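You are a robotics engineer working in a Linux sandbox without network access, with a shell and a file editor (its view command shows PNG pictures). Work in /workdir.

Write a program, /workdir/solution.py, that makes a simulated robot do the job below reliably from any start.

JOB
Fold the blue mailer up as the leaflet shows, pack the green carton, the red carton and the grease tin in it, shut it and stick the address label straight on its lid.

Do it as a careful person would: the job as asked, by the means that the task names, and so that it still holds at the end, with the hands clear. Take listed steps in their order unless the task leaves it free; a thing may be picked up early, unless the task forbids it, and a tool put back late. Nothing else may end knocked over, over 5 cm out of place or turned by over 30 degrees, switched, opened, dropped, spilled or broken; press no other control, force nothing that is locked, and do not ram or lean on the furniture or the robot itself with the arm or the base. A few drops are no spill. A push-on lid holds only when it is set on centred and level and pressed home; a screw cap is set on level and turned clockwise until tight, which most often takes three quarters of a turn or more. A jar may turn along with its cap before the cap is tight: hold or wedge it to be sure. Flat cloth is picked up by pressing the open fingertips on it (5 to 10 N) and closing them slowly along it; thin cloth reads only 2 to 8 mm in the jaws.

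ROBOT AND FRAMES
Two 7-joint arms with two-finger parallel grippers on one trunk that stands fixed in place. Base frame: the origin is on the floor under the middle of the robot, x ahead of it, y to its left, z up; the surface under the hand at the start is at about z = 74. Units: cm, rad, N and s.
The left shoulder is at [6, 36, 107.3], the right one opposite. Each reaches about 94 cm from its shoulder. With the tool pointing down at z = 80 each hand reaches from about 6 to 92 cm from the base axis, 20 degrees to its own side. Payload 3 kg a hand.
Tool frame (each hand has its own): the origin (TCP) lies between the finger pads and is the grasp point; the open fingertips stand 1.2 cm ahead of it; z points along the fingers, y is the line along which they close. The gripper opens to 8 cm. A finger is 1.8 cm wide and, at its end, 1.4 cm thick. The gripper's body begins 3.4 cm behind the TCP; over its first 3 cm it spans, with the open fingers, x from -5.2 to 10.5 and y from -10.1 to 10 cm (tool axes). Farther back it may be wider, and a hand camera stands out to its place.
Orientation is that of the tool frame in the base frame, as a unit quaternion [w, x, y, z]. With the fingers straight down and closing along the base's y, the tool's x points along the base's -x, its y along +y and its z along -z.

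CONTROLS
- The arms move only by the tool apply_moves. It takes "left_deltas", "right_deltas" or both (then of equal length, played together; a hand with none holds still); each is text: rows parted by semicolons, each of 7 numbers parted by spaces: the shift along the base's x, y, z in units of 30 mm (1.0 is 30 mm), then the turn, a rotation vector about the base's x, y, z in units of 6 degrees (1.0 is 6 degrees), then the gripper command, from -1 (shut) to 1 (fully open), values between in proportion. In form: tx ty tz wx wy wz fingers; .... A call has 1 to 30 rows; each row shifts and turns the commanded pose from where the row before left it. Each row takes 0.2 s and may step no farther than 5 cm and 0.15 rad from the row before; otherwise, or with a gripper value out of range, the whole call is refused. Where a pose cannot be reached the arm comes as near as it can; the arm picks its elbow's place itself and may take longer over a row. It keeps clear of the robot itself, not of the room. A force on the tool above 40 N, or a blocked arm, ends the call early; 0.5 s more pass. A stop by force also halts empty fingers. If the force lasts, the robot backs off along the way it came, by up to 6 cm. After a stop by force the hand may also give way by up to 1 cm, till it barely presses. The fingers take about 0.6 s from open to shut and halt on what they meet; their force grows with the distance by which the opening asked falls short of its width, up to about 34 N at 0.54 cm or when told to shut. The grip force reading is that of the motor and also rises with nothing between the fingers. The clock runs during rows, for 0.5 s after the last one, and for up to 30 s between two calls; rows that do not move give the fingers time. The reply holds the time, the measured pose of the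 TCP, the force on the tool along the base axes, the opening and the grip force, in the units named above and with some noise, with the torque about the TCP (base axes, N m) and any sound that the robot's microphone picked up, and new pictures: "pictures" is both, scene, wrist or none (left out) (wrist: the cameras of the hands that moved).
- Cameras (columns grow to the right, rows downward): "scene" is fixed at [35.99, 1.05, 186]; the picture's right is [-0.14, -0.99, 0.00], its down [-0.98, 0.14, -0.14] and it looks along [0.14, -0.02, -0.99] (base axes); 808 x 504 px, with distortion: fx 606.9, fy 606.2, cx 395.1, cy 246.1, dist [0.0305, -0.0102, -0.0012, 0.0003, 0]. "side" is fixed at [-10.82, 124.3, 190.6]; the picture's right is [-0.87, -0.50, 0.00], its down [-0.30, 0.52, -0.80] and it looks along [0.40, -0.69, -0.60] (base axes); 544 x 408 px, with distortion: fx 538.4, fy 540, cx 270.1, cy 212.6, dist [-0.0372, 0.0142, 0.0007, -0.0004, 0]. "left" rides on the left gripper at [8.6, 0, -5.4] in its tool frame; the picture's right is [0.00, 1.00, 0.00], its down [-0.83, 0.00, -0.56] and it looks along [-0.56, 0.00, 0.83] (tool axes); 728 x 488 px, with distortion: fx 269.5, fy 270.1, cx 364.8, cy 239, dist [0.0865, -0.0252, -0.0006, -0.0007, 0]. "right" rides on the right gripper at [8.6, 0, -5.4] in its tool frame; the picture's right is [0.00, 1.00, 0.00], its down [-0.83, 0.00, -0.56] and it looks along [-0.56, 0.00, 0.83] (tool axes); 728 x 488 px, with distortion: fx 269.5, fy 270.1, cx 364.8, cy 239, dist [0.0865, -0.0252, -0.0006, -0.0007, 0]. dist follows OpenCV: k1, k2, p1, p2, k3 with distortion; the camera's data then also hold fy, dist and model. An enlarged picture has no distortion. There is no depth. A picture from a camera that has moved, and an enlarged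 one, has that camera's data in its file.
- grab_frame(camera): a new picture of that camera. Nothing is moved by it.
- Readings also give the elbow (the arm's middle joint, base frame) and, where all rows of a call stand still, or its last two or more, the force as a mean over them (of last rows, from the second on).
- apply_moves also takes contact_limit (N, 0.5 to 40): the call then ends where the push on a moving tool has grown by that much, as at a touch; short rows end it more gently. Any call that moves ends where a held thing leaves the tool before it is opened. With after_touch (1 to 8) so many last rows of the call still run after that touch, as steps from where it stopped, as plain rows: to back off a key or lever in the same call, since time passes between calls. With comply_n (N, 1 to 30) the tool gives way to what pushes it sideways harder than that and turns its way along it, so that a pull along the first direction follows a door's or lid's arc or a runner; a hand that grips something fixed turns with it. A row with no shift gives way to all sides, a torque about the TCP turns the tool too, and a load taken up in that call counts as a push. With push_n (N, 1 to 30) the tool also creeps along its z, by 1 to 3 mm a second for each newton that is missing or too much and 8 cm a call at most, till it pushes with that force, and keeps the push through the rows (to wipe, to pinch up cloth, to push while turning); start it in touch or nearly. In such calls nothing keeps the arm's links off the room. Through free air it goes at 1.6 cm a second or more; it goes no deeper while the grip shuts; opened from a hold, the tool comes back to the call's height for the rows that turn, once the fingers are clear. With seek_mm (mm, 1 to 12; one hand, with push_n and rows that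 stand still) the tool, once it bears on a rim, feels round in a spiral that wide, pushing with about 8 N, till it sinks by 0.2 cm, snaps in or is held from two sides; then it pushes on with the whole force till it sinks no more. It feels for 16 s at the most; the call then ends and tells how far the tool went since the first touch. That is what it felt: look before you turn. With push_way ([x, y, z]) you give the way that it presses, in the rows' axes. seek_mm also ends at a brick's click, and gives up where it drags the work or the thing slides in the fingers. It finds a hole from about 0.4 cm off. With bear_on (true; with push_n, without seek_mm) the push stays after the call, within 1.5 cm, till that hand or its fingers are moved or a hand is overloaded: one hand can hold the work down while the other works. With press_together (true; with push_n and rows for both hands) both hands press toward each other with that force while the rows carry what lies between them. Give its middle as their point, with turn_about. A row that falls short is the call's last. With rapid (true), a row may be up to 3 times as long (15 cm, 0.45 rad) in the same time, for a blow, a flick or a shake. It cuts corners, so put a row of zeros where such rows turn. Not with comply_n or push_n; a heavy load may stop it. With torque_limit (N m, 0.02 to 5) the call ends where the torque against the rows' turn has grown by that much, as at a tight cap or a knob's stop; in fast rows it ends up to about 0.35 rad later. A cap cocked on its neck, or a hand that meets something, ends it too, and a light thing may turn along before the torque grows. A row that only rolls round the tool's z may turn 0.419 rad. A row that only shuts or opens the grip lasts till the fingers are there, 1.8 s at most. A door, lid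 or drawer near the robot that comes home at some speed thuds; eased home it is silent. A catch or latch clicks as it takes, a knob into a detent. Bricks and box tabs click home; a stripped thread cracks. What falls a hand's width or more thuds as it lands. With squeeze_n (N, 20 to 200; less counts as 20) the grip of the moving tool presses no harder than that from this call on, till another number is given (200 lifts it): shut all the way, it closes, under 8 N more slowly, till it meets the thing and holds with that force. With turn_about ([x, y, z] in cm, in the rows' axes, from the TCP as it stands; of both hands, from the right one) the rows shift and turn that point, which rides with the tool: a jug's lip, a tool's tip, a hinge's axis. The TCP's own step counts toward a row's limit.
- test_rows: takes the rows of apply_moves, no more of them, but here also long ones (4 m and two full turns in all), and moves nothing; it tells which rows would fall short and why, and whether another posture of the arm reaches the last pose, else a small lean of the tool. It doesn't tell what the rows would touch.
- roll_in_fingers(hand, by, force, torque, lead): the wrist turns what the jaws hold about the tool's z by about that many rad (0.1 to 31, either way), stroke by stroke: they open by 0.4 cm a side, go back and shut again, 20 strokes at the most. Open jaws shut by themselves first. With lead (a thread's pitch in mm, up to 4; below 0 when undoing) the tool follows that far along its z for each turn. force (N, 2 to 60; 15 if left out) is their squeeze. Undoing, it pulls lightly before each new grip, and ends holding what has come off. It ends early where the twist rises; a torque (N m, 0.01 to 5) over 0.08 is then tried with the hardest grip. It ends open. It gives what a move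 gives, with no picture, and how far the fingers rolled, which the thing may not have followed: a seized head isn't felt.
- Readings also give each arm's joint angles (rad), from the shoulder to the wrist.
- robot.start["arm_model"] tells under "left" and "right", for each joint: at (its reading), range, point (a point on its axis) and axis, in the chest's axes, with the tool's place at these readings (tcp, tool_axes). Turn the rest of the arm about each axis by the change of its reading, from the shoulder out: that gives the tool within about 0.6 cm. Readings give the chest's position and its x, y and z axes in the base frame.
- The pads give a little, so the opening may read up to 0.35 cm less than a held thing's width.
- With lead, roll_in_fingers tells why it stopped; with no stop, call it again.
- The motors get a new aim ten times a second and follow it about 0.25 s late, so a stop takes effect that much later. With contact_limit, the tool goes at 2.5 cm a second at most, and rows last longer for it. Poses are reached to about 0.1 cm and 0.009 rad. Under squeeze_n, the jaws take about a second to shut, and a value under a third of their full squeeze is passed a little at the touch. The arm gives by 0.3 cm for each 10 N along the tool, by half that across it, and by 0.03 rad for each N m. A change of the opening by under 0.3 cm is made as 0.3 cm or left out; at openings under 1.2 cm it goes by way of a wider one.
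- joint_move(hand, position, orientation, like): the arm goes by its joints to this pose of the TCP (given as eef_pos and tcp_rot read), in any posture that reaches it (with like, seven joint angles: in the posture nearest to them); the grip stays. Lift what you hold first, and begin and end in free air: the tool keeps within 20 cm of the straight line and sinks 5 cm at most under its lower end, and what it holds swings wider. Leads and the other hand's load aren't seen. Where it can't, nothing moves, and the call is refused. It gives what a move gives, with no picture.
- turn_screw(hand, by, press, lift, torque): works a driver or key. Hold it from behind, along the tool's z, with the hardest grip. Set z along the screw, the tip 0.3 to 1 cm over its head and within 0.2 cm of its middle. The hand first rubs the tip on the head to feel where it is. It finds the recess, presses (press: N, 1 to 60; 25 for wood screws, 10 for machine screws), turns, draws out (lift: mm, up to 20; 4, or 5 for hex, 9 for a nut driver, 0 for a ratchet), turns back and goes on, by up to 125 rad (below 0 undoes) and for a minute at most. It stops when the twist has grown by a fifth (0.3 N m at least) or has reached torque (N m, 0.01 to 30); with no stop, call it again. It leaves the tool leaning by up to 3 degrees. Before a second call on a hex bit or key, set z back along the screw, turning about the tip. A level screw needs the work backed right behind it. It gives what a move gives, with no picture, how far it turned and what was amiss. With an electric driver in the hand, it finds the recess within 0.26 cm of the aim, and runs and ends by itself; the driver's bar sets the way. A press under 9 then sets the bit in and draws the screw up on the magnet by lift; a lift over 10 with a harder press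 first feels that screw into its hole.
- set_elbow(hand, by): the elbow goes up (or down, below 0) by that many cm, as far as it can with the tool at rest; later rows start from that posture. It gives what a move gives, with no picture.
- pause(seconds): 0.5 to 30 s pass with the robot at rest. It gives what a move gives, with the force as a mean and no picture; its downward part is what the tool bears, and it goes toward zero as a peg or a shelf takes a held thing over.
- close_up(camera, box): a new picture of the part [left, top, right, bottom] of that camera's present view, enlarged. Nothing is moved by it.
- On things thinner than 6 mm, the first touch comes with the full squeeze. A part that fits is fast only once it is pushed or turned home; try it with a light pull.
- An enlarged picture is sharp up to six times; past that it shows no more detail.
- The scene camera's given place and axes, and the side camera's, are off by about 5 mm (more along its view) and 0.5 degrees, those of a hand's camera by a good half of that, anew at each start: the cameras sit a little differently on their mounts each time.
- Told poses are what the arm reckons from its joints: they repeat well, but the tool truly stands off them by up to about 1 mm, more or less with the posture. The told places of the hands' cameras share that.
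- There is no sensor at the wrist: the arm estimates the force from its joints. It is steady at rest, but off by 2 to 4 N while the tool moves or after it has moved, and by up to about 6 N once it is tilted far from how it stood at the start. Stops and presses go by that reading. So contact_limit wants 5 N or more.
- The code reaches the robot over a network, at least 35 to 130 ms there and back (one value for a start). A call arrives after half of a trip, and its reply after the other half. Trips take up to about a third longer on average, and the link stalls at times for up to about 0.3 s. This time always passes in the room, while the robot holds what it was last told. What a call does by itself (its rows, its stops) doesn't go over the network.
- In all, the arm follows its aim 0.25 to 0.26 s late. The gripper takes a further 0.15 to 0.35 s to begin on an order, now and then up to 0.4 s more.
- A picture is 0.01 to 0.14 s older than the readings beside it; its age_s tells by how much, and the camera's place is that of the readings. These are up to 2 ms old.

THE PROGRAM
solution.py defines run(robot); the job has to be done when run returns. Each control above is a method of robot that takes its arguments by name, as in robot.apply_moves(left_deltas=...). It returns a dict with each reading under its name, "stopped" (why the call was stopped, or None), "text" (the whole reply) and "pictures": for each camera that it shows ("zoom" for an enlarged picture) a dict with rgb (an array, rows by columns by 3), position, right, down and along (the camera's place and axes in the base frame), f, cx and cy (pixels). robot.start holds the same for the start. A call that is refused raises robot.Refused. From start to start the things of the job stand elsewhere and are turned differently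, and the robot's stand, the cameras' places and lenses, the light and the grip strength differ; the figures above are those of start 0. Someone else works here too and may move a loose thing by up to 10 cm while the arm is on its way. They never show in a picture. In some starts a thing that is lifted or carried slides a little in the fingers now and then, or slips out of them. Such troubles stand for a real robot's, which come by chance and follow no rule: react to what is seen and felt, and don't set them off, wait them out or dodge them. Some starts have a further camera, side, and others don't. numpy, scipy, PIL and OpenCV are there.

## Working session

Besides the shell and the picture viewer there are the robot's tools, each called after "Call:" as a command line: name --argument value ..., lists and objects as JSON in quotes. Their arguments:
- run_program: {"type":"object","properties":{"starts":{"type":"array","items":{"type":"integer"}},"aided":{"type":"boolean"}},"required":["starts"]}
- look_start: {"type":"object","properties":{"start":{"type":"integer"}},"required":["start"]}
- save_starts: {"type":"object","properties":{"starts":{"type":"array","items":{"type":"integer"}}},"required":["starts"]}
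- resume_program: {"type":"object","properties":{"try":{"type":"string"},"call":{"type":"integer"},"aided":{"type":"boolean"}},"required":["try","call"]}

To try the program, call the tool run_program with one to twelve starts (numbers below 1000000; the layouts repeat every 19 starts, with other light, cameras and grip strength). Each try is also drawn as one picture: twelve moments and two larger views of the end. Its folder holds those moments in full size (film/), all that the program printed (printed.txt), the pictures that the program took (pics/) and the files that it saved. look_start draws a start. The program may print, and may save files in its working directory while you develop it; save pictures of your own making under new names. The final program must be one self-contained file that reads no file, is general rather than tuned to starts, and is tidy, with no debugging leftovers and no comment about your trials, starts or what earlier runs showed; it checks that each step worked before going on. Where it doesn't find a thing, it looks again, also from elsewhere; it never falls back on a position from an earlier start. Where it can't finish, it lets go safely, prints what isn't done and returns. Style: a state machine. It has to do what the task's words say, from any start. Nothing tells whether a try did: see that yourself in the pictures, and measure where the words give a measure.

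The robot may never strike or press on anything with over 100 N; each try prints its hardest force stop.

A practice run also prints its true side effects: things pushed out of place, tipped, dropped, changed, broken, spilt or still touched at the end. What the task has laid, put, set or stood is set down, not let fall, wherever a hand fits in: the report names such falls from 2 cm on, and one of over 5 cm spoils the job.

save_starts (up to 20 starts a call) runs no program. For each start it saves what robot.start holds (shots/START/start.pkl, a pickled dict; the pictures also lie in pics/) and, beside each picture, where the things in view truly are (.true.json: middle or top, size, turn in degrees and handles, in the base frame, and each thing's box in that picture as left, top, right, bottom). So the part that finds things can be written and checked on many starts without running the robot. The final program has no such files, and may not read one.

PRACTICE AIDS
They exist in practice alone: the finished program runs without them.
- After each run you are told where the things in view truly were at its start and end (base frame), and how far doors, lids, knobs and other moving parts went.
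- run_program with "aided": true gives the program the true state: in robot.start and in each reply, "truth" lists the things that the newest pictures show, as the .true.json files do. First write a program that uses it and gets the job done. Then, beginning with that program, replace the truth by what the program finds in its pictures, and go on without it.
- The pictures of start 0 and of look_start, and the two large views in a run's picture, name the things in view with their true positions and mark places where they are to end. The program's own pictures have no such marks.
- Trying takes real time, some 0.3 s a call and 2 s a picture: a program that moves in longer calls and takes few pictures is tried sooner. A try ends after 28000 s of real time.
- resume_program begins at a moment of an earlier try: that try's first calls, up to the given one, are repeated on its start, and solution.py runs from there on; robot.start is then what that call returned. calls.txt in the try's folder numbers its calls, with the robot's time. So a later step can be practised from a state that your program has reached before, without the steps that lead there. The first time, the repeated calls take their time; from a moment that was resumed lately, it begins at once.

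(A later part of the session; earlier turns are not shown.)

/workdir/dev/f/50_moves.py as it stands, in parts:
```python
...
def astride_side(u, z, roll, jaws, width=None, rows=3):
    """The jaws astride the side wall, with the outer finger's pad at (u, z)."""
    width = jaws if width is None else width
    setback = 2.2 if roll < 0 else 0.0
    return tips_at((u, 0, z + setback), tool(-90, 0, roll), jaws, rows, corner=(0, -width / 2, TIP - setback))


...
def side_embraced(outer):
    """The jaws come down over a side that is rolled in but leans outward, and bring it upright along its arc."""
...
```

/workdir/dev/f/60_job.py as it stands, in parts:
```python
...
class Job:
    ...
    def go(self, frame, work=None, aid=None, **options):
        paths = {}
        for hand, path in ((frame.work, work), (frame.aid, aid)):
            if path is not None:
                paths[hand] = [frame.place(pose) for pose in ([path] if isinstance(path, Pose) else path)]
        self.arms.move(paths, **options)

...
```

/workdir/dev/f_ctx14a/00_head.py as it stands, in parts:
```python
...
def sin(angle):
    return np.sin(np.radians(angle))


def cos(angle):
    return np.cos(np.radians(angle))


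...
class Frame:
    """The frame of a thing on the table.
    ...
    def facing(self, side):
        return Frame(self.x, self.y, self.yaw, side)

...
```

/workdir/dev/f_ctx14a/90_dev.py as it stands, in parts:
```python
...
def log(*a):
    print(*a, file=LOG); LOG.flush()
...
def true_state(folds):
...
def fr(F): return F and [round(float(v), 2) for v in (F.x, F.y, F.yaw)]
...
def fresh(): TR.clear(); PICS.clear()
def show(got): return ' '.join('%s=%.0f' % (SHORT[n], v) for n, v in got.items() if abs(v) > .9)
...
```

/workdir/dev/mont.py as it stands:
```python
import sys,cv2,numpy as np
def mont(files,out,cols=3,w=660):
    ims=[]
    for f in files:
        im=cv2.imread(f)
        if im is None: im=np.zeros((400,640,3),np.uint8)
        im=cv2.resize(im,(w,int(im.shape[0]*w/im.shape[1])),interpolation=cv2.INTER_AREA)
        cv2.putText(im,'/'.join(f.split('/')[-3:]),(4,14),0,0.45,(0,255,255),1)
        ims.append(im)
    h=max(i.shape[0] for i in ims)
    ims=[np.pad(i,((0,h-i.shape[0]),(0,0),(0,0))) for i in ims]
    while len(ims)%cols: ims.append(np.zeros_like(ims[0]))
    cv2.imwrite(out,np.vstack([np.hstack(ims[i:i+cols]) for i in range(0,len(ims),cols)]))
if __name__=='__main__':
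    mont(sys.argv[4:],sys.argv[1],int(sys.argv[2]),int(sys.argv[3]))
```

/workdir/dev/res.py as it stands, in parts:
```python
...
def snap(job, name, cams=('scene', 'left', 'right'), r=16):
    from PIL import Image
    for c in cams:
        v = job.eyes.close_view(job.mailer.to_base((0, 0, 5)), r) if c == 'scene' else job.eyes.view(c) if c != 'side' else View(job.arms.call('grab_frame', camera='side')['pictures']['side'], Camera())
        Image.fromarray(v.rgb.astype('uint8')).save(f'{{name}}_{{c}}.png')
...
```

Call:
resume_program --try "runs/110_start27" --call 118 --aided true

```text
start 27: the program ran to its end; ended at 1217 s after 450 calls; force stops 0; side effects: none; picture: runs/116_start27/film.png
truly, at the start (base frame, cm): blue mailer middle [56.4, 8.1, 74.1], turned -94.0 degrees; green carton middle [58.7, 38.4, 75.6], turned -177.0 degrees; blue mailer inside top [56.8, 8.0, 74.3], turned -94.0 degrees; red carton middle [58.3, 46.2, 75.6], turned -177.0 degrees; grease tin middle [57.9, 53.8, 75.6], turned -177.0 degrees; address label middle [64.0, -29.9, 81.5], turned -85.0 degrees; blue mailer right front ear middle [46.6, -3.2, 74.1], turned to -0.0 degrees (shut 90.0, open 0.0); blue mailer right outer wall middle [55.5, -5.2, 74.1], turned to -0.0 degrees (shut 90.0, open 0.0); blue mailer right wall top middle [55.2, -9.0, 74.1], turned to 0.0 degrees (shut 90.0, open 0.0); blue mailer right inner wall middle [54.9, -12.7, 74.1], turned to 0.0 degrees (shut 90.0, open 0.0); blue mailer front wall middle [47.4, 8.7, 74.1], turned to 0.0 degrees (shut 90.0, open 0.0); order board middle [58.3, 46.4, 74.4], turned -177.0 degrees; blue mailer right back ear middle [64.5, -4.6, 74.1], turned to 0.0 degrees (shut 90.0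, open 0.0); blue mailer left inner wall middle [58.0, 28.8, 74.1], turned to 0.0 degrees (shut 90.0, open 0.0); blue mailer left front ear middle [48.4, 20.7, 74.1], turned to -0.0 degrees (shut 90.0, open 0.0); blue mailer left wall top middle [57.7, 25.1, 74.1], turned to 0.0 degrees (shut 90.0, open 0.0)
truly, at the end (base frame, cm): blue mailer middle [60.0, 2.9, 74.1], turned -93.0 degrees; green carton middle [58.7, 38.4, 75.6], turned -177.0 degrees; blue mailer inside top [60.4, 2.9, 74.3], turned -93.0 degrees; red carton middle [58.3, 46.2, 75.6], turned -177.0 degrees; grease tin middle [57.9, 53.8, 75.6], turned -177.0 degrees; address label middle [64.0, -29.9, 81.5], turned -85.0 degrees; label feeder middle [68.3, -29.5, 77.7], turned -85.0 degrees; blue mailer left lid wing middle [68.6, 13.7, 86.3], turned to 0.0 degrees (shut 90.0, open 0.0); order board middle [58.3, 46.4, 74.4], turned -177.0 degrees; blue mailer left wall top middle [60.8, 17.2, 79.7], turned to 37.9 degrees (shut 90.0, open 0.0); blue mailer left inner wall middle [60.6, 14.1, 81.3], turned to 72.0 degrees (shut 90.0, open 0.0); blue mailer right lid wing middle [67.4, -8.8, 86.3], turned to 0.1 degrees (shut 90.0, open 0.0); blue mailer left outer wall middle [60.7, 15.0, 76.8], turned to 49.4 degrees (shut 90.0, open 0.0); blue mailer right inner wall middle [58.9, -17.9, 74.2], turned to -0.0 degrees (shut 90.0, open 0.0); blue mailer left front ear middle [57.1, 12.9, 77.7], turned to 81.5 degrees (shut 90.0, open 0.0); blue mailer tuck flap middle [69.5, 2.4, 94.8], turned to 0.4 degrees (shut 90.0, open 0.0)
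truly, parts that move: blue mailer right front ear turns from 90 (shut) to 0 (open) degrees: -0 at the start, -8.3 to -0 on the way, -7.7 at the end; blue mailer right outer wall turns from 90 (shut) to 0 (open) degrees: -0 at the start, -0 to 2 on the way, 1.2 at the end; blue mailer right wall top turns from 90 (shut) to 0 (open) degrees: 0 at the start, 0 to 0.1 on the way, 0.1 at the end; blue mailer right inner wall turns from 90 (shut) to 0 (open) degrees: 0 at the start, -0.1 to 0 on the way, -0 at the end; blue mailer front wall turns from 90 (shut) to 0 (open) degrees: 0 at the start, 0 to 85.1 on the way, 84.2 at the end; blue mailer right back ear turns from 90 (shut) to 0 (open) degrees: 0 at the start, -1.2 to 0 on the way, -0.6 at the end; blue mailer left inner wall turns from 90 (shut) to 0 (open) degrees: 0 at the start, 0 to 124.7 on the way, 72 at the end; blue mailer left front ear turns from 90 (shut) to 0 (open) degrees: -0 at the start, -0 to 106.9 on the way, 81.5 at the end
Not done: fold the mailer, pack the green carton, pack the red carton, pack the grease tin, shut the lid, stick the label
```

```bash
cd /workdir; R=runs/116_start27; cut -c1-200 $R/log.txt | grep -v 'CAL\|STATE' | head -42
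```

```text
== side_wall call 1
#2 t=286 approach:1293 | r e0.02 F-1,-1,-2 o4.00 el18,-24 
      LOOK approach:1294<take_front_wall:1312<side_wall:1467 [58.24, 3.49, -94.71] d=0.05 s=0.64 ERR=0.11 | LF=81
#6 t=290 take_front_wall:1313 | r e0.05 F0,0,-1 o0.28 el23,-21 
#7 t=292 carry:1338 | r e0.08 F0,0,-4 o0.28 el22,-22 
#8 t=293 carry:1341 | r e0.05 F-2,0,-2 o0.28 el23,-22 
#9 t=295 carry:1344 | r e0.05 F0,0,-2 o0.28 el24,-22 
#10 t=296 carry:1349 | r e0.05 F0,0,-2 o0.28 el24,-22 
      LOOK side_wall:1469 [60.05, 2.9, -90.55] d=0.17 s=0.64 ERR=0.12 B=74(74) | LF=80
#14 t=298 leave_front_wall:1319 | r e0.05 F0,0,-2 o3.47 el24,-22 
#15 t=301 leave_front_wall:1321 | r e0.05 F0,0,-3 o3.98 el11,-33 
#16 t=308 raise_back_wall:1532 | r e0.13 F0,0,0 o0.25 el25,-25 
#17 t=315 side_wall:1485 | l e0.09 F0,3,0 o5.57 el25,24 
#18 t=316 side_wall:1485 | l e0.15 F1,3,-1 o5.57 el25,23 
#19 t=320 lock_side:1538 | l e1.49 F-2,-1,26 o5.40 el25,19 
#20 t=320 lock_side:1538 | l e0.33 F3,-2,20 o5.38 el25,18 
#21 t=323 lock_side:1540 | l e0.86 F0,1,1 o2.86 el25,18 stopped in row 8 (left hand): the held thing left the tool; the commanded pose is now the measu
#22 t=324 lock_side:1540 | l e0.08 F-1,1,0 o2.18 el25,19 
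#23 t=326 lock_side:1541 | l e0.07 F0,0,1 o0.87 el25,19 
#24 t=327 lock_side:1543 | l e0.16 F0,-2,1 o0.90 el25,20 
#25 t=330 lock_side:1546 | l e0.37 F-1,0,7 o1.15 el23,16 
#26 t=333 lock_side:1549 | l e0.07 F-1,-1,0 o3.19 el23,15 
#27 t=336 lock_side:1550 | l e0.09 F-1,0,0 o4.48 el14,34 
#28 t=338 side_wall:1489 | r e0.26 F0,1,-3 o2.94 el22,-29 
#29 t=341 stand_back:1285 | l e0.12 F0,4,0 o4.48 el12,38 | r e0.25 F0,1,-3 o2.94 el12,-37 
      LOOK stand_back:1287<side_wall:1492 [60.15, 2.74, -93.56] d=0.71 s=0.74 ERR=0.13 Lo=48(50) Lt=56(38) Li=55(72) LF=89(82) LB=87 F=84 B=79 lid=1 | 
== side_wall call 32
#33 t=346 approach:1293 | r e0.17 F0,0,-2 o3.95 el19,-26 
      LOOK approach:1294<take_front_wall:1312<side_wall:1467 [60.15, 2.78, -93.53] d=0.04 s=0.70 ERR=0.10 | LF=82
#37 t=351 take_front_wall:1313 | r e0.21 F-1,-1,-2 o0.28 el25,-23 
#38 t=352 carry:1338 | r e0.20 F0,0,-4 o0.28 el24,-24 
#39 t=353 carry:1341 | r e0.15 F-1,0,-2 o0.28 el24,-24 
#40 t=356 carry:1344 | r e0.21 F0,0,0 o0.28 el25,-24 
#41 t=356 carry:1349 | r e0.21 F0,0,0 o0.28 el25,-24 
      LOOK side_wall:1469 [59.95, 2.96, -90.45] d=0.17 s=0.67 ERR=0.15 B=74(74) | LF=81
#45 t=358 leave_front_wall:1319 | r e0.21 F0,0,0 o3.47 el25,-24 
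#46 t=361 leave_front_wall:1321 | r e0.25 F0,1,-2 o3.98 el11,-32 
#47 t=369 raise_back_wall:1532 | r e0.21 F1,1,0 o0.25 el26,-27 
#48 t=376 side_wall:1485 | l e0.10 F0,4,-1 o5.57 el22,18 
#49 t=377 side_wall:1485 | l e0.15 F-1,4,0 o5.60 el22,17 
#50 t=381 lock_side:1538 | l e0.10 F-1,2,0 o5.38 el21,13 
#51 t=385 lock_side:1540 | l e0.10 F0,1,-1 o2.32 el21,13 
```

```bash
cd /workdir; head -3 runs/116_start27/calls.txt; sed -n '/^13[0-9] /p' runs/116_start27/calls.txt | cut -c1-60; cat > dev/c4.py <<'EOF'
def custom(job):
    job.mailer = Frame(60.05, 2.9, -90.55); frame = job.mailer.facing(-1)
    def S(n):
        fresh(); snap(job, n, ('scene', 'left', 'right'), 14); F, got = true_state(job.folds); log('S', n, fr(F), show(got))
    S('a')
    job.go(frame, side_embraced(49)); S('b')
    job.go(frame, [astride_side(11, 5.5, 15, 6.2), astride_side(10.5, 5.4, 15, 5.4)]); S('c')
    job.go(frame, [astride_side(10.4, 4.5, 12, 5.4)]); S('d')
    job.go(frame, [astride_side(10.3, 3.1, 0, 5.4, rows=4)]); S('e')
    job.go(frame, [astride_side(10.1, 3.2, 0, jaws) for jaws in (4.6, 3.8, 3.0, 2.2)]); S('f')
    job.go(frame, astride_side(10, 3.2, 0, 0, 1.6)); S('g')
    job.to_do = []
EOF
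python3 dev/res.py runs/116_start27 16 dev/c4.py
```

```text
1 3.2 s apply_moves
2 3.2 s grab_frame
3 3.3 s grab_frame
130 296.2 s close_up
131 296.3 s grab_frame
132 296.4 s grab_frame
133 298.0 s apply_moves
134 300.6 s apply_moves
135 308.5 s apply_moves
136 315.1 s apply_moves
137 316.0 s apply_moves
138 319.7 s apply_moves
139 320.5 s apply_moves
side_wall 1 [58.23, 3.44, -94.69]
```

Call:
resume_program --try "runs/116_start27" --call 135 --aided true

```text
start 27: the program ran to its end; ended at 333 s after 30 calls; force stops 0; side effects: order box right dust is still touched; order box left side is still touched; order box left inner is still touched; picture: runs/117_start27/film.png
truly, at the start (base frame, cm): blue mailer middle [56.4, 8.1, 74.1], turned -94.0 degrees; green carton middle [58.7, 38.4, 75.6], turned -177.0 degrees; blue mailer inside top [56.8, 8.0, 74.3], turned -94.0 degrees; red carton middle [58.3, 46.2, 75.6], turned -177.0 degrees; grease tin middle [57.9, 53.8, 75.6], turned -177.0 degrees; address label middle [64.0, -29.9, 81.5], turned -85.0 degrees; blue mailer right front ear middle [46.6, -3.2, 74.1], turned to -0.0 degrees (shut 90.0, open 0.0); blue mailer right outer wall middle [55.5, -5.2, 74.1], turned to -0.0 degrees (shut 90.0, open 0.0); blue mailer right wall top middle [55.2, -9.0, 74.1], turned to 0.0 degrees (shut 90.0, open 0.0); blue mailer right inner wall middle [54.9, -12.7, 74.1], turned to 0.0 degrees (shut 90.0, open 0.0); blue mailer front wall middle [47.4, 8.7, 74.1], turned to 0.0 degrees (shut 90.0, open 0.0); order board middle [58.3, 46.4, 74.4], turned -177.0 degrees; blue mailer right back ear middle [64.5, -4.6, 74.1], turned to 0.0 degrees (shut 90.0, open 0.0); blue mailer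 left inner wall middle [58.0, 28.8, 74.1], turned to 0.0 degrees (shut 90.0, open 0.0); blue mailer left front ear middle [48.4, 20.7, 74.1], turned to -0.0 degrees (shut 90.0, open 0.0); blue mailer left wall top middle [57.7, 25.1, 74.1], turned to 0.0 degrees (shut 90.0, open 0.0)
truly, at the end (base frame, cm): blue mailer middle [60.2, 2.6, 74.3], turned -92.0 degrees; green carton middle [58.7, 38.4, 75.6], turned -177.0 degrees; blue mailer inside top [60.6, 2.6, 74.4], turned -92.0 degrees; red carton middle [58.3, 46.2, 75.6], turned -177.0 degrees; grease tin middle [57.9, 53.8, 75.6], turned -177.0 degrees; address label middle [64.0, -29.9, 81.5], turned -85.0 degrees; blue mailer left inner wall middle [60.5, 11.7, 78.2], turned to 115.9 degrees (shut 90.0, open 0.0); blue mailer left outer wall middle [60.5, 12.3, 77.9], turned to 90.2 degrees (shut 90.0, open 0.0); blue mailer right lid wing middle [65.4, -9.0, 86.5], turned to -1.1 degrees (shut 90.0, open 0.0); blue mailer left wall top middle [60.5, 12.0, 81.5], turned to 63.9 degrees (shut 90.0, open 0.0); blue mailer left front ear middle [57.0, 12.1, 78.0], turned to 89.8 degrees (shut 90.0, open 0.0); blue mailer left lid wing middle [66.1, 13.5, 86.8], turned to 0.0 degrees (shut 90.0, open 0.0); blue mailer front wall middle [54.2, 2.7, 77.7], turned to 84.3 degrees (shut 90.0, open 0.0); blue mailer right back ear middle [65.6, -9.7, 77.4], turned to -1.1 degrees (shut 90.0, open 0.0); blue mailer back wall middle [65.9, 2.3, 77.8], turned to 88.0 degrees (shut 90.0, open 0.0); blue mailer lid middle [65.7, 2.2, 86.7], turned to 5.4 degrees (shut 90.0, open 0.0)
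truly, parts that move: blue mailer right front ear turns from 90 (shut) to 0 (open) degrees: -0 at the start, -8.3 to -0 on the way, -8.2 at the end; blue mailer right outer wall turns from 90 (shut) to 0 (open) degrees: -0 at the start, -0 to 1.4 on the way, 1.4 at the end; blue mailer right wall top turns from 90 (shut) to 0 (open) degrees: 0 at the start, 0 to 0.1 on the way, 0.1 at the end; blue mailer right inner wall turns from 90 (shut) to 0 (open) degrees: 0 at the start, 0 to 0 on the way, -0 at the end; blue mailer front wall turns from 90 (shut) to 0 (open) degrees: 0 at the start, 0 to 84.4 on the way, 84.3 at the end; blue mailer right back ear turns from 90 (shut) to 0 (open) degrees: 0 at the start, -1.1 to 0 on the way, -1.1 at the end; blue mailer left inner wall turns from 90 (shut) to 0 (open) degrees: 0 at the start, 0 to 115.9 on the way, 115.9 at the end; blue mailer left front ear turns from 90 (shut) to 0 (open) degrees: -0 at the start, -0 to 92.1 on the way, 89.8 at the end
```

```bash
cd /workdir; R=runs/117_start27; cut -c1-200 $R/log.txt | grep -v CAL;  python3 dev/mont.py v/m1.png 3 520 $R/{b,c,d,e,f,g}_left.png
```

```text
S a [59.89, 2.79, -93.8] F=83 B=86 lid=7 tuck=1 Ro=1 RF=-8 RB=-1 Rw=-3
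#5 t=317  | l e0.10 F0,4,1 o5.57 el25,24 
#6 t=318  | l e0.05 F0,4,0 o5.57 el25,23 
S b [59.82, 2.62, -92.71] F=82 B=86 RB=-1 Rw=-2 Lo=80 Lt=41 Li=72 LF=87 LB=88
#10 t=321  | l e0.06 F2,4,0 o5.38 el25,23 
S c [59.73, 2.56, -92.19] F=81 B=86 RB=-1 Rw=-2 Lo=79 Lt=41 Li=72 LF=87 LB=88
#14 t=323  | l e0.21 F0,2,4 o5.38 el25,22 
S d [59.73, 2.56, -92.12] F=82 B=86 RB=-1 Rw=-2 Lo=83 Lt=33 Li=87 LF=92 LB=88
#18 t=326  | l e0.05 F0,3,1 o5.38 el25,18 
S e [59.77, 2.55, -92.34] F=84 B=86 RB=-1 Rw=-2 Lo=86 Lt=45 Li=95 LF=89 LB=89
#22 t=330  | l e0.07 F1,2,0 o2.24 el25,19 
S f [60.03, 2.65, -92.83] F=84 B=87 RB=-1 Rw=-2 Lo=90 Lt=55 Li=113 LF=90 LB=90
#26 t=332  | l e0.10 F-2,0,0 o0.87 el25,19 
S g [60.17, 2.53, -92.01] F=84 B=88 lid=5 RB=-1 Rw=-1 Lo=90 Lt=64 Li=116 LF=90
```

View /workdir/v/m1.png

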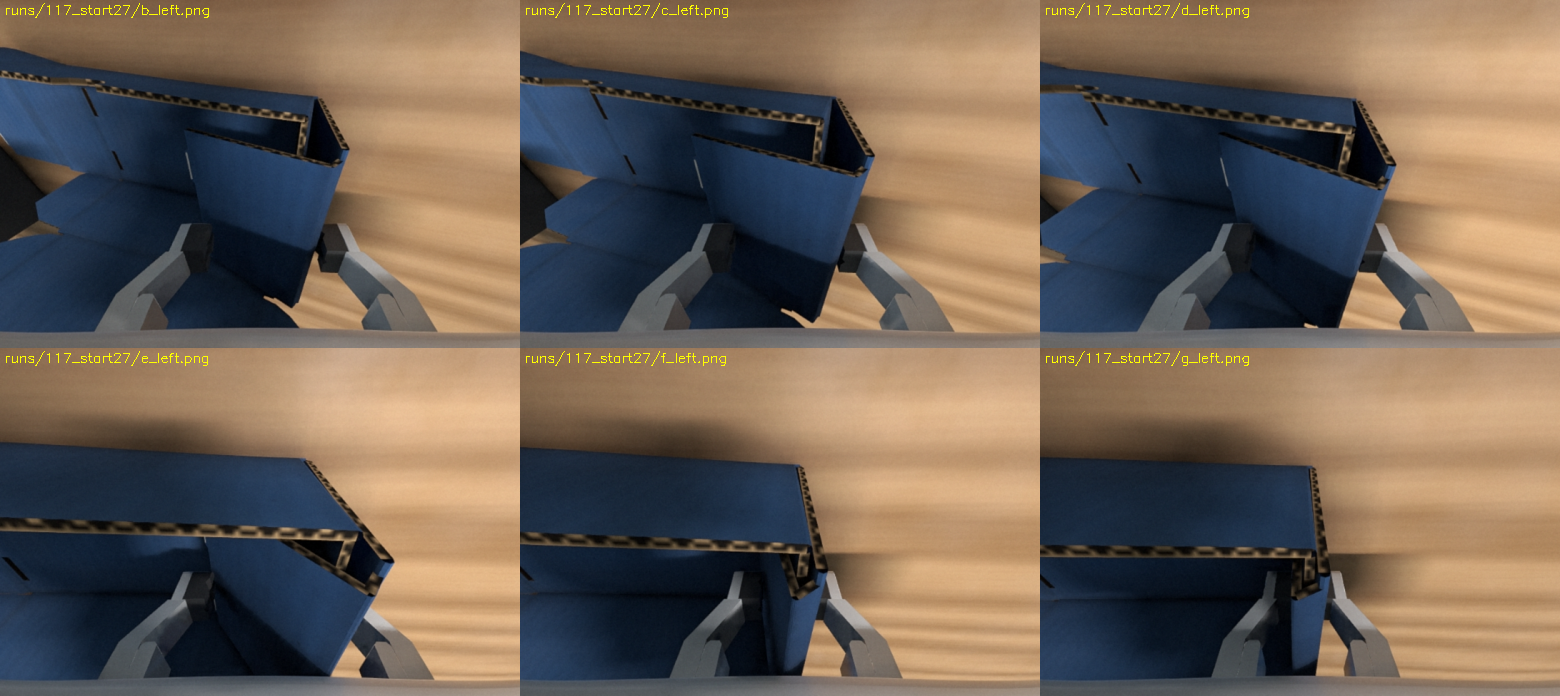

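```bash
cd /workdir; for f in runs/10[45]_start*/log.txt runs/110*/log.txt; do echo $f $(grep 'lock_side' $f | grep -v LOOK | awk '{n=split($3,a,":"); k=a[2]; o=$8; c=gsub(/click/,"click"); if (o ~ /^o[01]\./) printf "%s%s%s ", substr($5,1,1), o, (c? "*"c:""); if (o ~ /^o3\.[12]/) printf "| " }'); done | grep -v 110_start27 | cut -c6-200; sed -n '/def lock_side/,/^$/p' dev/f/60_job.py
```

```text
104_start29/log.txt lo0.90 lo0.90 lo1.28*2 | ro1.97 ro1.36 ro1.18 ro1.07 ro1.11 ro1.30*2 |
104_start32/log.txt lo0.90 lo0.90 lo1.25*2 | ro1.68 ro0.94 ro1.29*2 |
104_start33/log.txt lo0.89 lo0.89 lo1.25*2 | ro1.79 ro0.91 ro0.91 ro1.06*2 |
104_start34/log.txt lo1.72 lo1.06 lo0.93 lo1.25*2 | ro1.72 ro0.91 ro1.26*2 |
105_start19/log.txt lo0.90 lo0.90 lo1.25*2 | ro0.90 ro0.94 ro0.94 ro1.25 |
105_start21/log.txt lo1.70 lo1.28 lo1.13 lo1.05 lo0.94 lo1.30*2 | ro1.89 ro1.41 ro1.18 ro1.05 ro1.11 ro1.30*2 |
105_start22/log.txt lo1.52 lo0.91 lo1.30*2 | ro1.82 ro1.46 ro0.93 ro1.30*2 |
105_start25/log.txt lo0.90 lo0.90 lo1.26*2 | ro1.79 ro0.90 ro0.92 ro1.09*2 |
105_start26/log.txt lo0.90 lo0.90 lo1.26*2 | ro1.08 ro0.90 ro1.08*2 |
105_start35/log.txt lo0.96 lo0.90 lo1.27*2 | ro0.90 ro0.90 ro1.27*2 |
105_start36/log.txt lo0.90 lo0.90 lo1.26*2 | ro0.90 ro0.90 ro1.08*2 |
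105_start37/log.txt lo1.76 lo1.23 lo1.09 lo1.01 lo0.95 lo1.32*2 | ro1.96 ro1.57 ro1.29 ro1.18 ro1.12 ro1.29*2 |
110_start19/log.txt lo0.90 lo0.90 lo1.25*2 | ro0.90 ro0.90 ro1.21*2 |
110_start20/log.txt lo0.89 lo0.89 lo1.27*2 | ro0.89 ro0.89 ro1.27*2 |
110_start21/log.txt lo1.74 lo1.30 lo1.09 lo0.99 lo1.28*2 | ro1.89 ro1.85 ro1.43 ro1.20 ro1.11 ro1.09 ro1.32*2 |
110_start25/log.txt lo0.90 lo0.90 lo1.26*2 | ro0.90 ro0.90 ro1.06*2 |
110_start26/log.txt lo0.90 lo0.90 lo1.26*2 | ro1.76 ro0.94 ro1.08*2 |
110_start30/log.txt lo1.73 lo1.25 lo1.12 lo0.93 lo1.28*2 | ro1.95 ro1.79 ro1.22 ro1.09 ro1.02 ro1.09 ro1.31*2 |
110_start35/log.txt lo1.71 lo0.99 lo1.27*2 | ro0.93 ro0.93 ro1.27*2 |
    def lock_side(self, frame):
        """Sinks the jaws astride the wall, shuts them on it and rocks them till both tabs are home."""
        self.go(frame, [astride_side(11, 5.5, 15, 6.2), astride_side(10.5, 5.4, 15, 5.4),
                        astride_side(10.4, 4.5, 12, 5.4), astride_side(10.3, 3.1, 0, 5.4, rows=4)])
        self.go(frame, [astride_side(10.1, 3.2, 0, jaws) for jaws in (4.6, 3.8, 3.0, 2.2)])
        self.go(frame, astride_side(10, 3.2, 0, 0, 1.6))
        for roll in (3, 5, 7, 9):
            self.go(frame, astride_side(10, 3.2, roll, 0, 1.0))
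            if self.arms.opening(frame.work) < 1.0:
                break
        self.go(frame, [astride_side(10, 3.2, -roll, 0, (0.92 + 2.2 * sin(roll)) / cos(roll))
                        for roll in (0, 5, 10, 15)])
        self.squeezes += 1
        self.go(frame, astride_side(10, 3.2, -15, 3.2, 1.5))
        self.go(frame, [tips_at((9.5, 0, 4.5), tool(-90), 4.5, 3), tips_at((10, -1, 9.3), tool(-90), 4.5),
                        tips_at((17, -3, 11), tool(-90), 4.5), tips_at((23, -6, 20), tool(-70), 4.5)])
```

```bash
cd /workdir; cat > dev/c4.py <<'EOF'
def custom(job):
    job.mailer = Frame(60.05, 2.9, -90.55); frame = job.mailer.facing(-1)
    def S(n):
        fresh(); snap(job, n, ('scene', 'left', 'right'), 14); F, got = true_state(job.folds); log('S', n, fr(F), show(got))
    job.go(frame, side_embraced(49))
    job.go(frame, [astride_side(11, 5.5, 15, 6.2), astride_side(10.5, 5.4, 15, 5.4), astride_side(10.4, 4.5, 12, 5.4), astride_side(10.3, 3.1, 0, 5.4, rows=4)]); S('e')
    job.go(frame, [astride_side(10.1, 3.2, roll, jaws) for roll, jaws in ((0, 4.6), (4, 3.8), (8, 3.0), (12, 2.2))]); S('f')
    job.go(frame, astride_side(10, 3.2, 12, 0, 1.4)); S('g')
    job.go(frame, [astride_side(10, 3.2, roll, 0, (0.92 + 2.2 * sin(abs(roll))) / cos(roll)) for roll in (6, 0)]); S('h')
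    for roll in (-8, -15, -20, -25):
        job.go(frame, astride_side(10, 3.2, roll, 0, (0.92 + 2.2 * sin(abs(roll))) / cos(roll), 4)); S('i%d' % -roll)
        if job.arms.clicks >= 2: break
    job.to_do = []
EOF
python3 dev/res.py runs/116_start27 16 dev/c4.py
```

```text
side_wall 1 [58.23, 3.44, -94.69]
```

Call:
resume_program --try "runs/116_start27" --call 135 --aided true

```text
start 27: the program ran to its end; ended at 340 s after 36 calls; force stops 0; side effects: order box right dust is still touched; order box left side is still touched; order box left inner is still touched; picture: runs/118_start27/film.png
truly, at the start (base frame, cm): blue mailer middle [56.4, 8.1, 74.1], turned -94.0 degrees; green carton middle [58.7, 38.4, 75.6], turned -177.0 degrees; blue mailer inside top [56.8, 8.0, 74.3], turned -94.0 degrees; red carton middle [58.3, 46.2, 75.6], turned -177.0 degrees; grease tin middle [57.9, 53.8, 75.6], turned -177.0 degrees; address label middle [64.0, -29.9, 81.5], turned -85.0 degrees; blue mailer right front ear middle [46.6, -3.2, 74.1], turned to -0.0 degrees (shut 90.0, open 0.0); blue mailer right outer wall middle [55.5, -5.2, 74.1], turned to -0.0 degrees (shut 90.0, open 0.0); blue mailer right wall top middle [55.2, -9.0, 74.1], turned to 0.0 degrees (shut 90.0, open 0.0); blue mailer right inner wall middle [54.9, -12.7, 74.1], turned to 0.0 degrees (shut 90.0, open 0.0); blue mailer front wall middle [47.4, 8.7, 74.1], turned to 0.0 degrees (shut 90.0, open 0.0); order board middle [58.3, 46.4, 74.4], turned -177.0 degrees; blue mailer right back ear middle [64.5, -4.6, 74.1], turned to 0.0 degrees (shut 90.0, open 0.0); blue mailer left inner wall middle [58.0, 28.8, 74.1], turned to 0.0 degrees (shut 90.0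, open 0.0); blue mailer left front ear middle [48.4, 20.7, 74.1], turned to -0.0 degrees (shut 90.0, open 0.0); blue mailer left wall top middle [57.7, 25.1, 74.1], turned to 0.0 degrees (shut 90.0, open 0.0)
truly, at the end (base frame, cm): blue mailer middle [60.2, 2.8, 74.4], turned -93.0 degrees; green carton middle [58.7, 38.4, 75.6], turned -177.0 degrees; blue mailer inside top [60.6, 2.8, 74.5], turned -93.0 degrees; red carton middle [58.3, 46.2, 75.6], turned -177.0 degrees; grease tin middle [57.9, 53.8, 75.6], turned -177.0 degrees; address label middle [64.0, -29.9, 81.5], turned -85.0 degrees; blue mailer left inner wall middle [60.6, 11.9, 78.3], turned to 109.4 degrees (shut 90.0, open 0.0); blue mailer left outer wall middle [60.6, 12.5, 78.1], turned to 90.4 degrees (shut 90.0, open 0.0); blue mailer right lid wing middle [65.4, -9.0, 86.5], turned to -1.9 degrees (shut 90.0, open 0.0); blue mailer left wall top middle [60.6, 12.1, 81.6], turned to 70.6 degrees (shut 90.0, open 0.0); blue mailer left front ear middle [57.2, 12.4, 78.1], turned to 90.0 degrees (shut 90.0, open 0.0); blue mailer left back ear middle [63.9, 12.1, 78.0], turned to 89.9 degrees (shut 90.0, open 0.0); blue mailer left lid wing middle [66.3, 13.5, 87.0], turned to 0.0 degrees (shut 90.0, open 0.0); blue mailer front wall middle [54.2, 3.0, 77.8], turned to 84.1 degrees (shut 90.0, open 0.0); blue mailer back wall middle [66.0, 2.5, 77.8], turned to 88.3 degrees (shut 90.0, open 0.0); blue mailer right back ear middle [65.5, -9.5, 77.4], turned to -1.1 degrees (shut 90.0, open 0.0)
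truly, parts that move: blue mailer right front ear turns from 90 (shut) to 0 (open) degrees: -0 at the start, -8.2 to -0 on the way, -8.2 at the end; blue mailer right outer wall turns from 90 (shut) to 0 (open) degrees: -0 at the start, -0 to 1.4 on the way, 1.4 at the end; blue mailer right wall top turns from 90 (shut) to 0 (open) degrees: 0 at the start, 0 to 0.1 on the way, 0.1 at the end; blue mailer right inner wall turns from 90 (shut) to 0 (open) degrees: 0 at the start, 0 to 0 on the way, -0 at the end; blue mailer front wall turns from 90 (shut) to 0 (open) degrees: 0 at the start, 0 to 84.1 on the way, 84.1 at the end; blue mailer right back ear turns from 90 (shut) to 0 (open) degrees: 0 at the start, -1.1 to 0 on the way, -1.1 at the end; blue mailer left inner wall turns from 90 (shut) to 0 (open) degrees: 0 at the start, 0 to 119.5 on the way, 109.4 at the end; blue mailer left front ear turns from 90 (shut) to 0 (open) degrees: -0 at the start, -0 to 90 on the way, 90 at the end
```

```bash
cd /workdir; R=runs/118_start27; cut -c1-200 $R/log.txt | grep -v CAL
```

```text
#2 t=316  | l e0.10 F1,4,-1 o5.57 el25,24 
#3 t=317  | l e0.10 F1,4,0 o5.57 el25,23 
#4 t=321  | l e0.04 F0,3,2 o5.38 el25,19 
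S e [59.77, 2.55, -92.42] F=84 B=86 RB=-1 Rw=-2 Lo=87 Lt=44 Li=96 LF=89 LB=89
#8 t=325  | l e0.04 F0,2,1 o2.24 el26,23 
S f [60.03, 2.67, -92.8] F=84 B=87 RB=-1 Rw=-2 Lo=90 Lt=54 Li=113 LF=89 LB=90
#12 t=327  | l e0.25 F-1,-2,1 o1.18 el26,22 
S g [60.05, 2.73, -92.16] F=84 B=88 RB=-1 Rw=-2 Lo=90 Lt=60 Li=119 LF=90 LB=90
#16 t=330  | l e0.25 F-1,-1,4 o0.87 el25,19 
S h [60.07, 2.76, -92.24] F=84 B=88 RB=-1 Rw=-2 Lo=90 Lt=63 Li=117 LF=90 LB=90
#20 t=332  | l e0.45 F-3,0,5 o0.98 el24,17 
S i8 [60.16, 2.77, -92.6] F=84 B=88 RB=-1 Rw=-2 Lo=90 Lt=65 Li=115 LF=90 LB=90
#24 t=335  | l e0.44 F-2,0,8 o1.18 el23,16 
S i15 [60.16, 2.73, -92.31] F=84 B=88 RB=-1 Rw=-2 Lo=90 Lt=67 Li=112 LF=90 LB=90
#28 t=337  | l e0.50 F-3,0,7 o1.37 el23,14 
S i20 [60.17, 2.76, -92.59] F=84 B=88 RB=-1 Rw=-2 Lo=90 Lt=70 Li=111 LF=90 LB=90
#32 t=339  | l e0.51 F-4,0,9 o1.57 el22,13 
S i25 [60.2, 2.76, -92.56] F=84 B=88 RB=-1 Rw=-2 Lo=90 Lt=71 Li=109 LF=90 LB=90
```

```bash
cd /workdir; ls dev dev/f; wc -l dev/f/*.py; diff dev/f_ctx14a/50_moves.py dev/f/50_moves.py; diff dev/f_ctx14a/60_job.py dev/f/60_job.py
```

```text
dev:
b.sh
base.py
c1.py
c2.py
c3.py
c4.py
d1.py
d2.py
e1.py
e10.py
e11.py
e12.py
e13.py
e14.py
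e15.py
e16.py
e17.py
e18.py
e19.py
e2.py
e20.py
e21.py
e22.py
e23.py
e24.py
e25.py
e26.py
e27.py
e28.py
e29.py
e3.py
e30.py
e31.py
e32.py
e33.py
e34.py
e35.py
e36.py
e37.py
e38.py
e39.py
e4.py
e40.py
e5.py
e6.py
e7.py
e8.py
e9.py
ed.py
ev.sh
f
f_ctx10
f_ctx11
f_ctx14a
fake.py
geo.py
geo1.py
k1.py
k2.py
k3.py
k4.py
k5.py
k6.py
k7.py
k8.py
k9.py
kin.py
last.sh
lay.py
layouts.py
lg.sh
lh.sh
lib.py
looks.py
mk.sh
mont.py
old_30_eyes.py
p1.py
p2.py
p3.py
p4.py
p5.py
p6.py
plan.py
res.py
set_address.pkl
set_grease.pkl
set_green.pkl
set_red.pkl
st.py
t1.py
t10.py
t11.py
t12.py
t13.py
t14.py
t15.py
t16.py
t17.py
t18.py
t2.py
t3.py
t4.py
t5.py
t6.py
t7.py
t8.py
t9.py
tinset.py
vis.py

dev/f:
00_head.py
10_arms.py
20_card.py
30_sight.py
32_eyes.py
34_eyes.py
40_bench.py
50_moves.py
60_job.py
90_dev.py
91_truth.py
92_res.py
x1.py
x2.py
x3.py
   139 dev/f/00_head.py
   164 dev/f/10_arms.py
    87 dev/f/20_card.py
   262 dev/f/30_sight.py
   107 dev/f/32_eyes.py
   191 dev/f/34_eyes.py
    74 dev/f/40_bench.py
   189 dev/f/50_moves.py
   643 dev/f/60_job.py
    79 dev/f/90_dev.py
    55 dev/f/91_truth.py
    45 dev/f/92_res.py
    17 dev/f/x1.py
    18 dev/f/x2.py
    17 dev/f/x3.py
  2087 total
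103,105c103,106
<     """The jaws come down over a side that is rolled in but leans outward, and bring it upright."""
<     start = astride_side(11.6 + 7 * cos(outer), 4.8, 15 + 0.55 * (90 - outer), 8)
<     return [start.shifted(dz=9, rows=1), start, astride_side(11.6, 5.6, 15, 7, rows=8)]
---
>     """The jaws come down over a side that is rolled in but leans outward, and bring it upright along its arc."""
>     def at_ridge(angle, gap=0.0):
>         u, _, z = on_panel('right outer', {'right outer': angle}, 16.85, 0)
>         return astride_side(u + gap, z - 0.9, np.interp(angle, (45, 85), (32, 15)), 5.6 + gap)
106a108,109
>     start = at_ridge(outer, 1.5)
>     return [start.shifted(dz=9, rows=1), start] + [at_ridge(angle) for angle in np.linspace(outer, 85, 5)]
108,111c111,116
< def behind_far_wing(back, rows=3, gap=0.0):
<     """The aid hand's shut fingers behind the lid's wing, where they push the back wall upright."""
<     point = on_panel('left wing', {'back': back}, -13, 18.8) + vec(0, FINGER + gap, 0)
<     return tips_at(point, tool(180, 15), 0, rows)
---
> 
> def astride_far_wing(back, jaws, rows=3):
>     """The aid hand's jaws astride the lid's wing, by which they bring the back wall upright."""
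>     lid = np.interp(back, (70, 90), (0, 3))
>     point = on_panel('left wing', {'back': back, 'lid': lid}, -13, 20, CARD / 2)
>     return Pose(point, rot_x(lid) @ tool(180, 15), jaws, rows)
259c259
<         roll_on = [on_inner_wall(90, angle, 15, 4.7, 7) for angle in (69, 80)]
---
>         onward = [on_inner_wall(90, angle, 15, 4.7, 7) for angle in (69, 80)] + [astride_side(11.6, 5.6, 15, 7)]
268,269c268
<             self.go(frame, side_embraced(outer))
<             roll_on = []
---
>             onward = side_embraced(outer)
272,273c271,272
<             self.prop_back_wall(frame)
<         self.go(frame, roll_on)
---
>             self.raise_back_wall(frame)
>         self.go(frame, onward)
276c275,276
<             self.go(frame, aid=tips_at((-20, 8, 21), tool(180), 0))
---
>             loose = astride_far_wing(90, 3, 4)
>             self.go(frame, aid=[loose, loose.shifted(-6, 0, 6, rows=1)])
316,319c316,321
<     def prop_back_wall(self, frame):
<         start = behind_far_wing(self.folds['back'] - 8, 2, gap=2)
<         self.go(frame, aid=[start.shifted(-7, -12, 6), start.shifted(-7, 0, 2), start]
<                 + [behind_far_wing(back) for back in (70, 80, 88, 90)])
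---
>     def raise_back_wall(self, frame):
>         back = self.folds['back']
>         start = astride_far_wing(back, 7)
>         self.go(frame, aid=[start.shifted(-7, -10, 6, rows=1), start.shifted(-6, 0, 2, rows=1), start]
>                 + [astride_far_wing(angle, 1.6) for angle in np.linspace(back, 90, 4)] + [astride_far_wing(90, 0, 5)])
>         self.hold_card(frame.aid, 'flap')
323,325c325,326
<         self.go(frame, [astride_side(*leg) for leg in ((11.6, 5.6, 15, 7), (11, 5.5, 15, 6.2), (10.5, 5.4, 15, 5.4),
<                                                        (10.4, 4.5, 12, 5.4))]
<                 + [astride_side(10.3, 3.1, 0, 5.4, rows=4)])
---
>         self.go(frame, [astride_side(11, 5.5, 15, 6.2), astride_side(10.5, 5.4, 15, 5.4),
>                         astride_side(10.4, 4.5, 12, 5.4), astride_side(10.3, 3.1, 0, 5.4, rows=4)])
453c454
<         self.hold_card(frame.work, 'tuck flap')
---
>         self.hold_card(frame.work, 'flap')
614c615
<             if hold.name not in (*keep, 'tuck flap'):
---
>             if hold.name not in (*keep, 'flap'):
```

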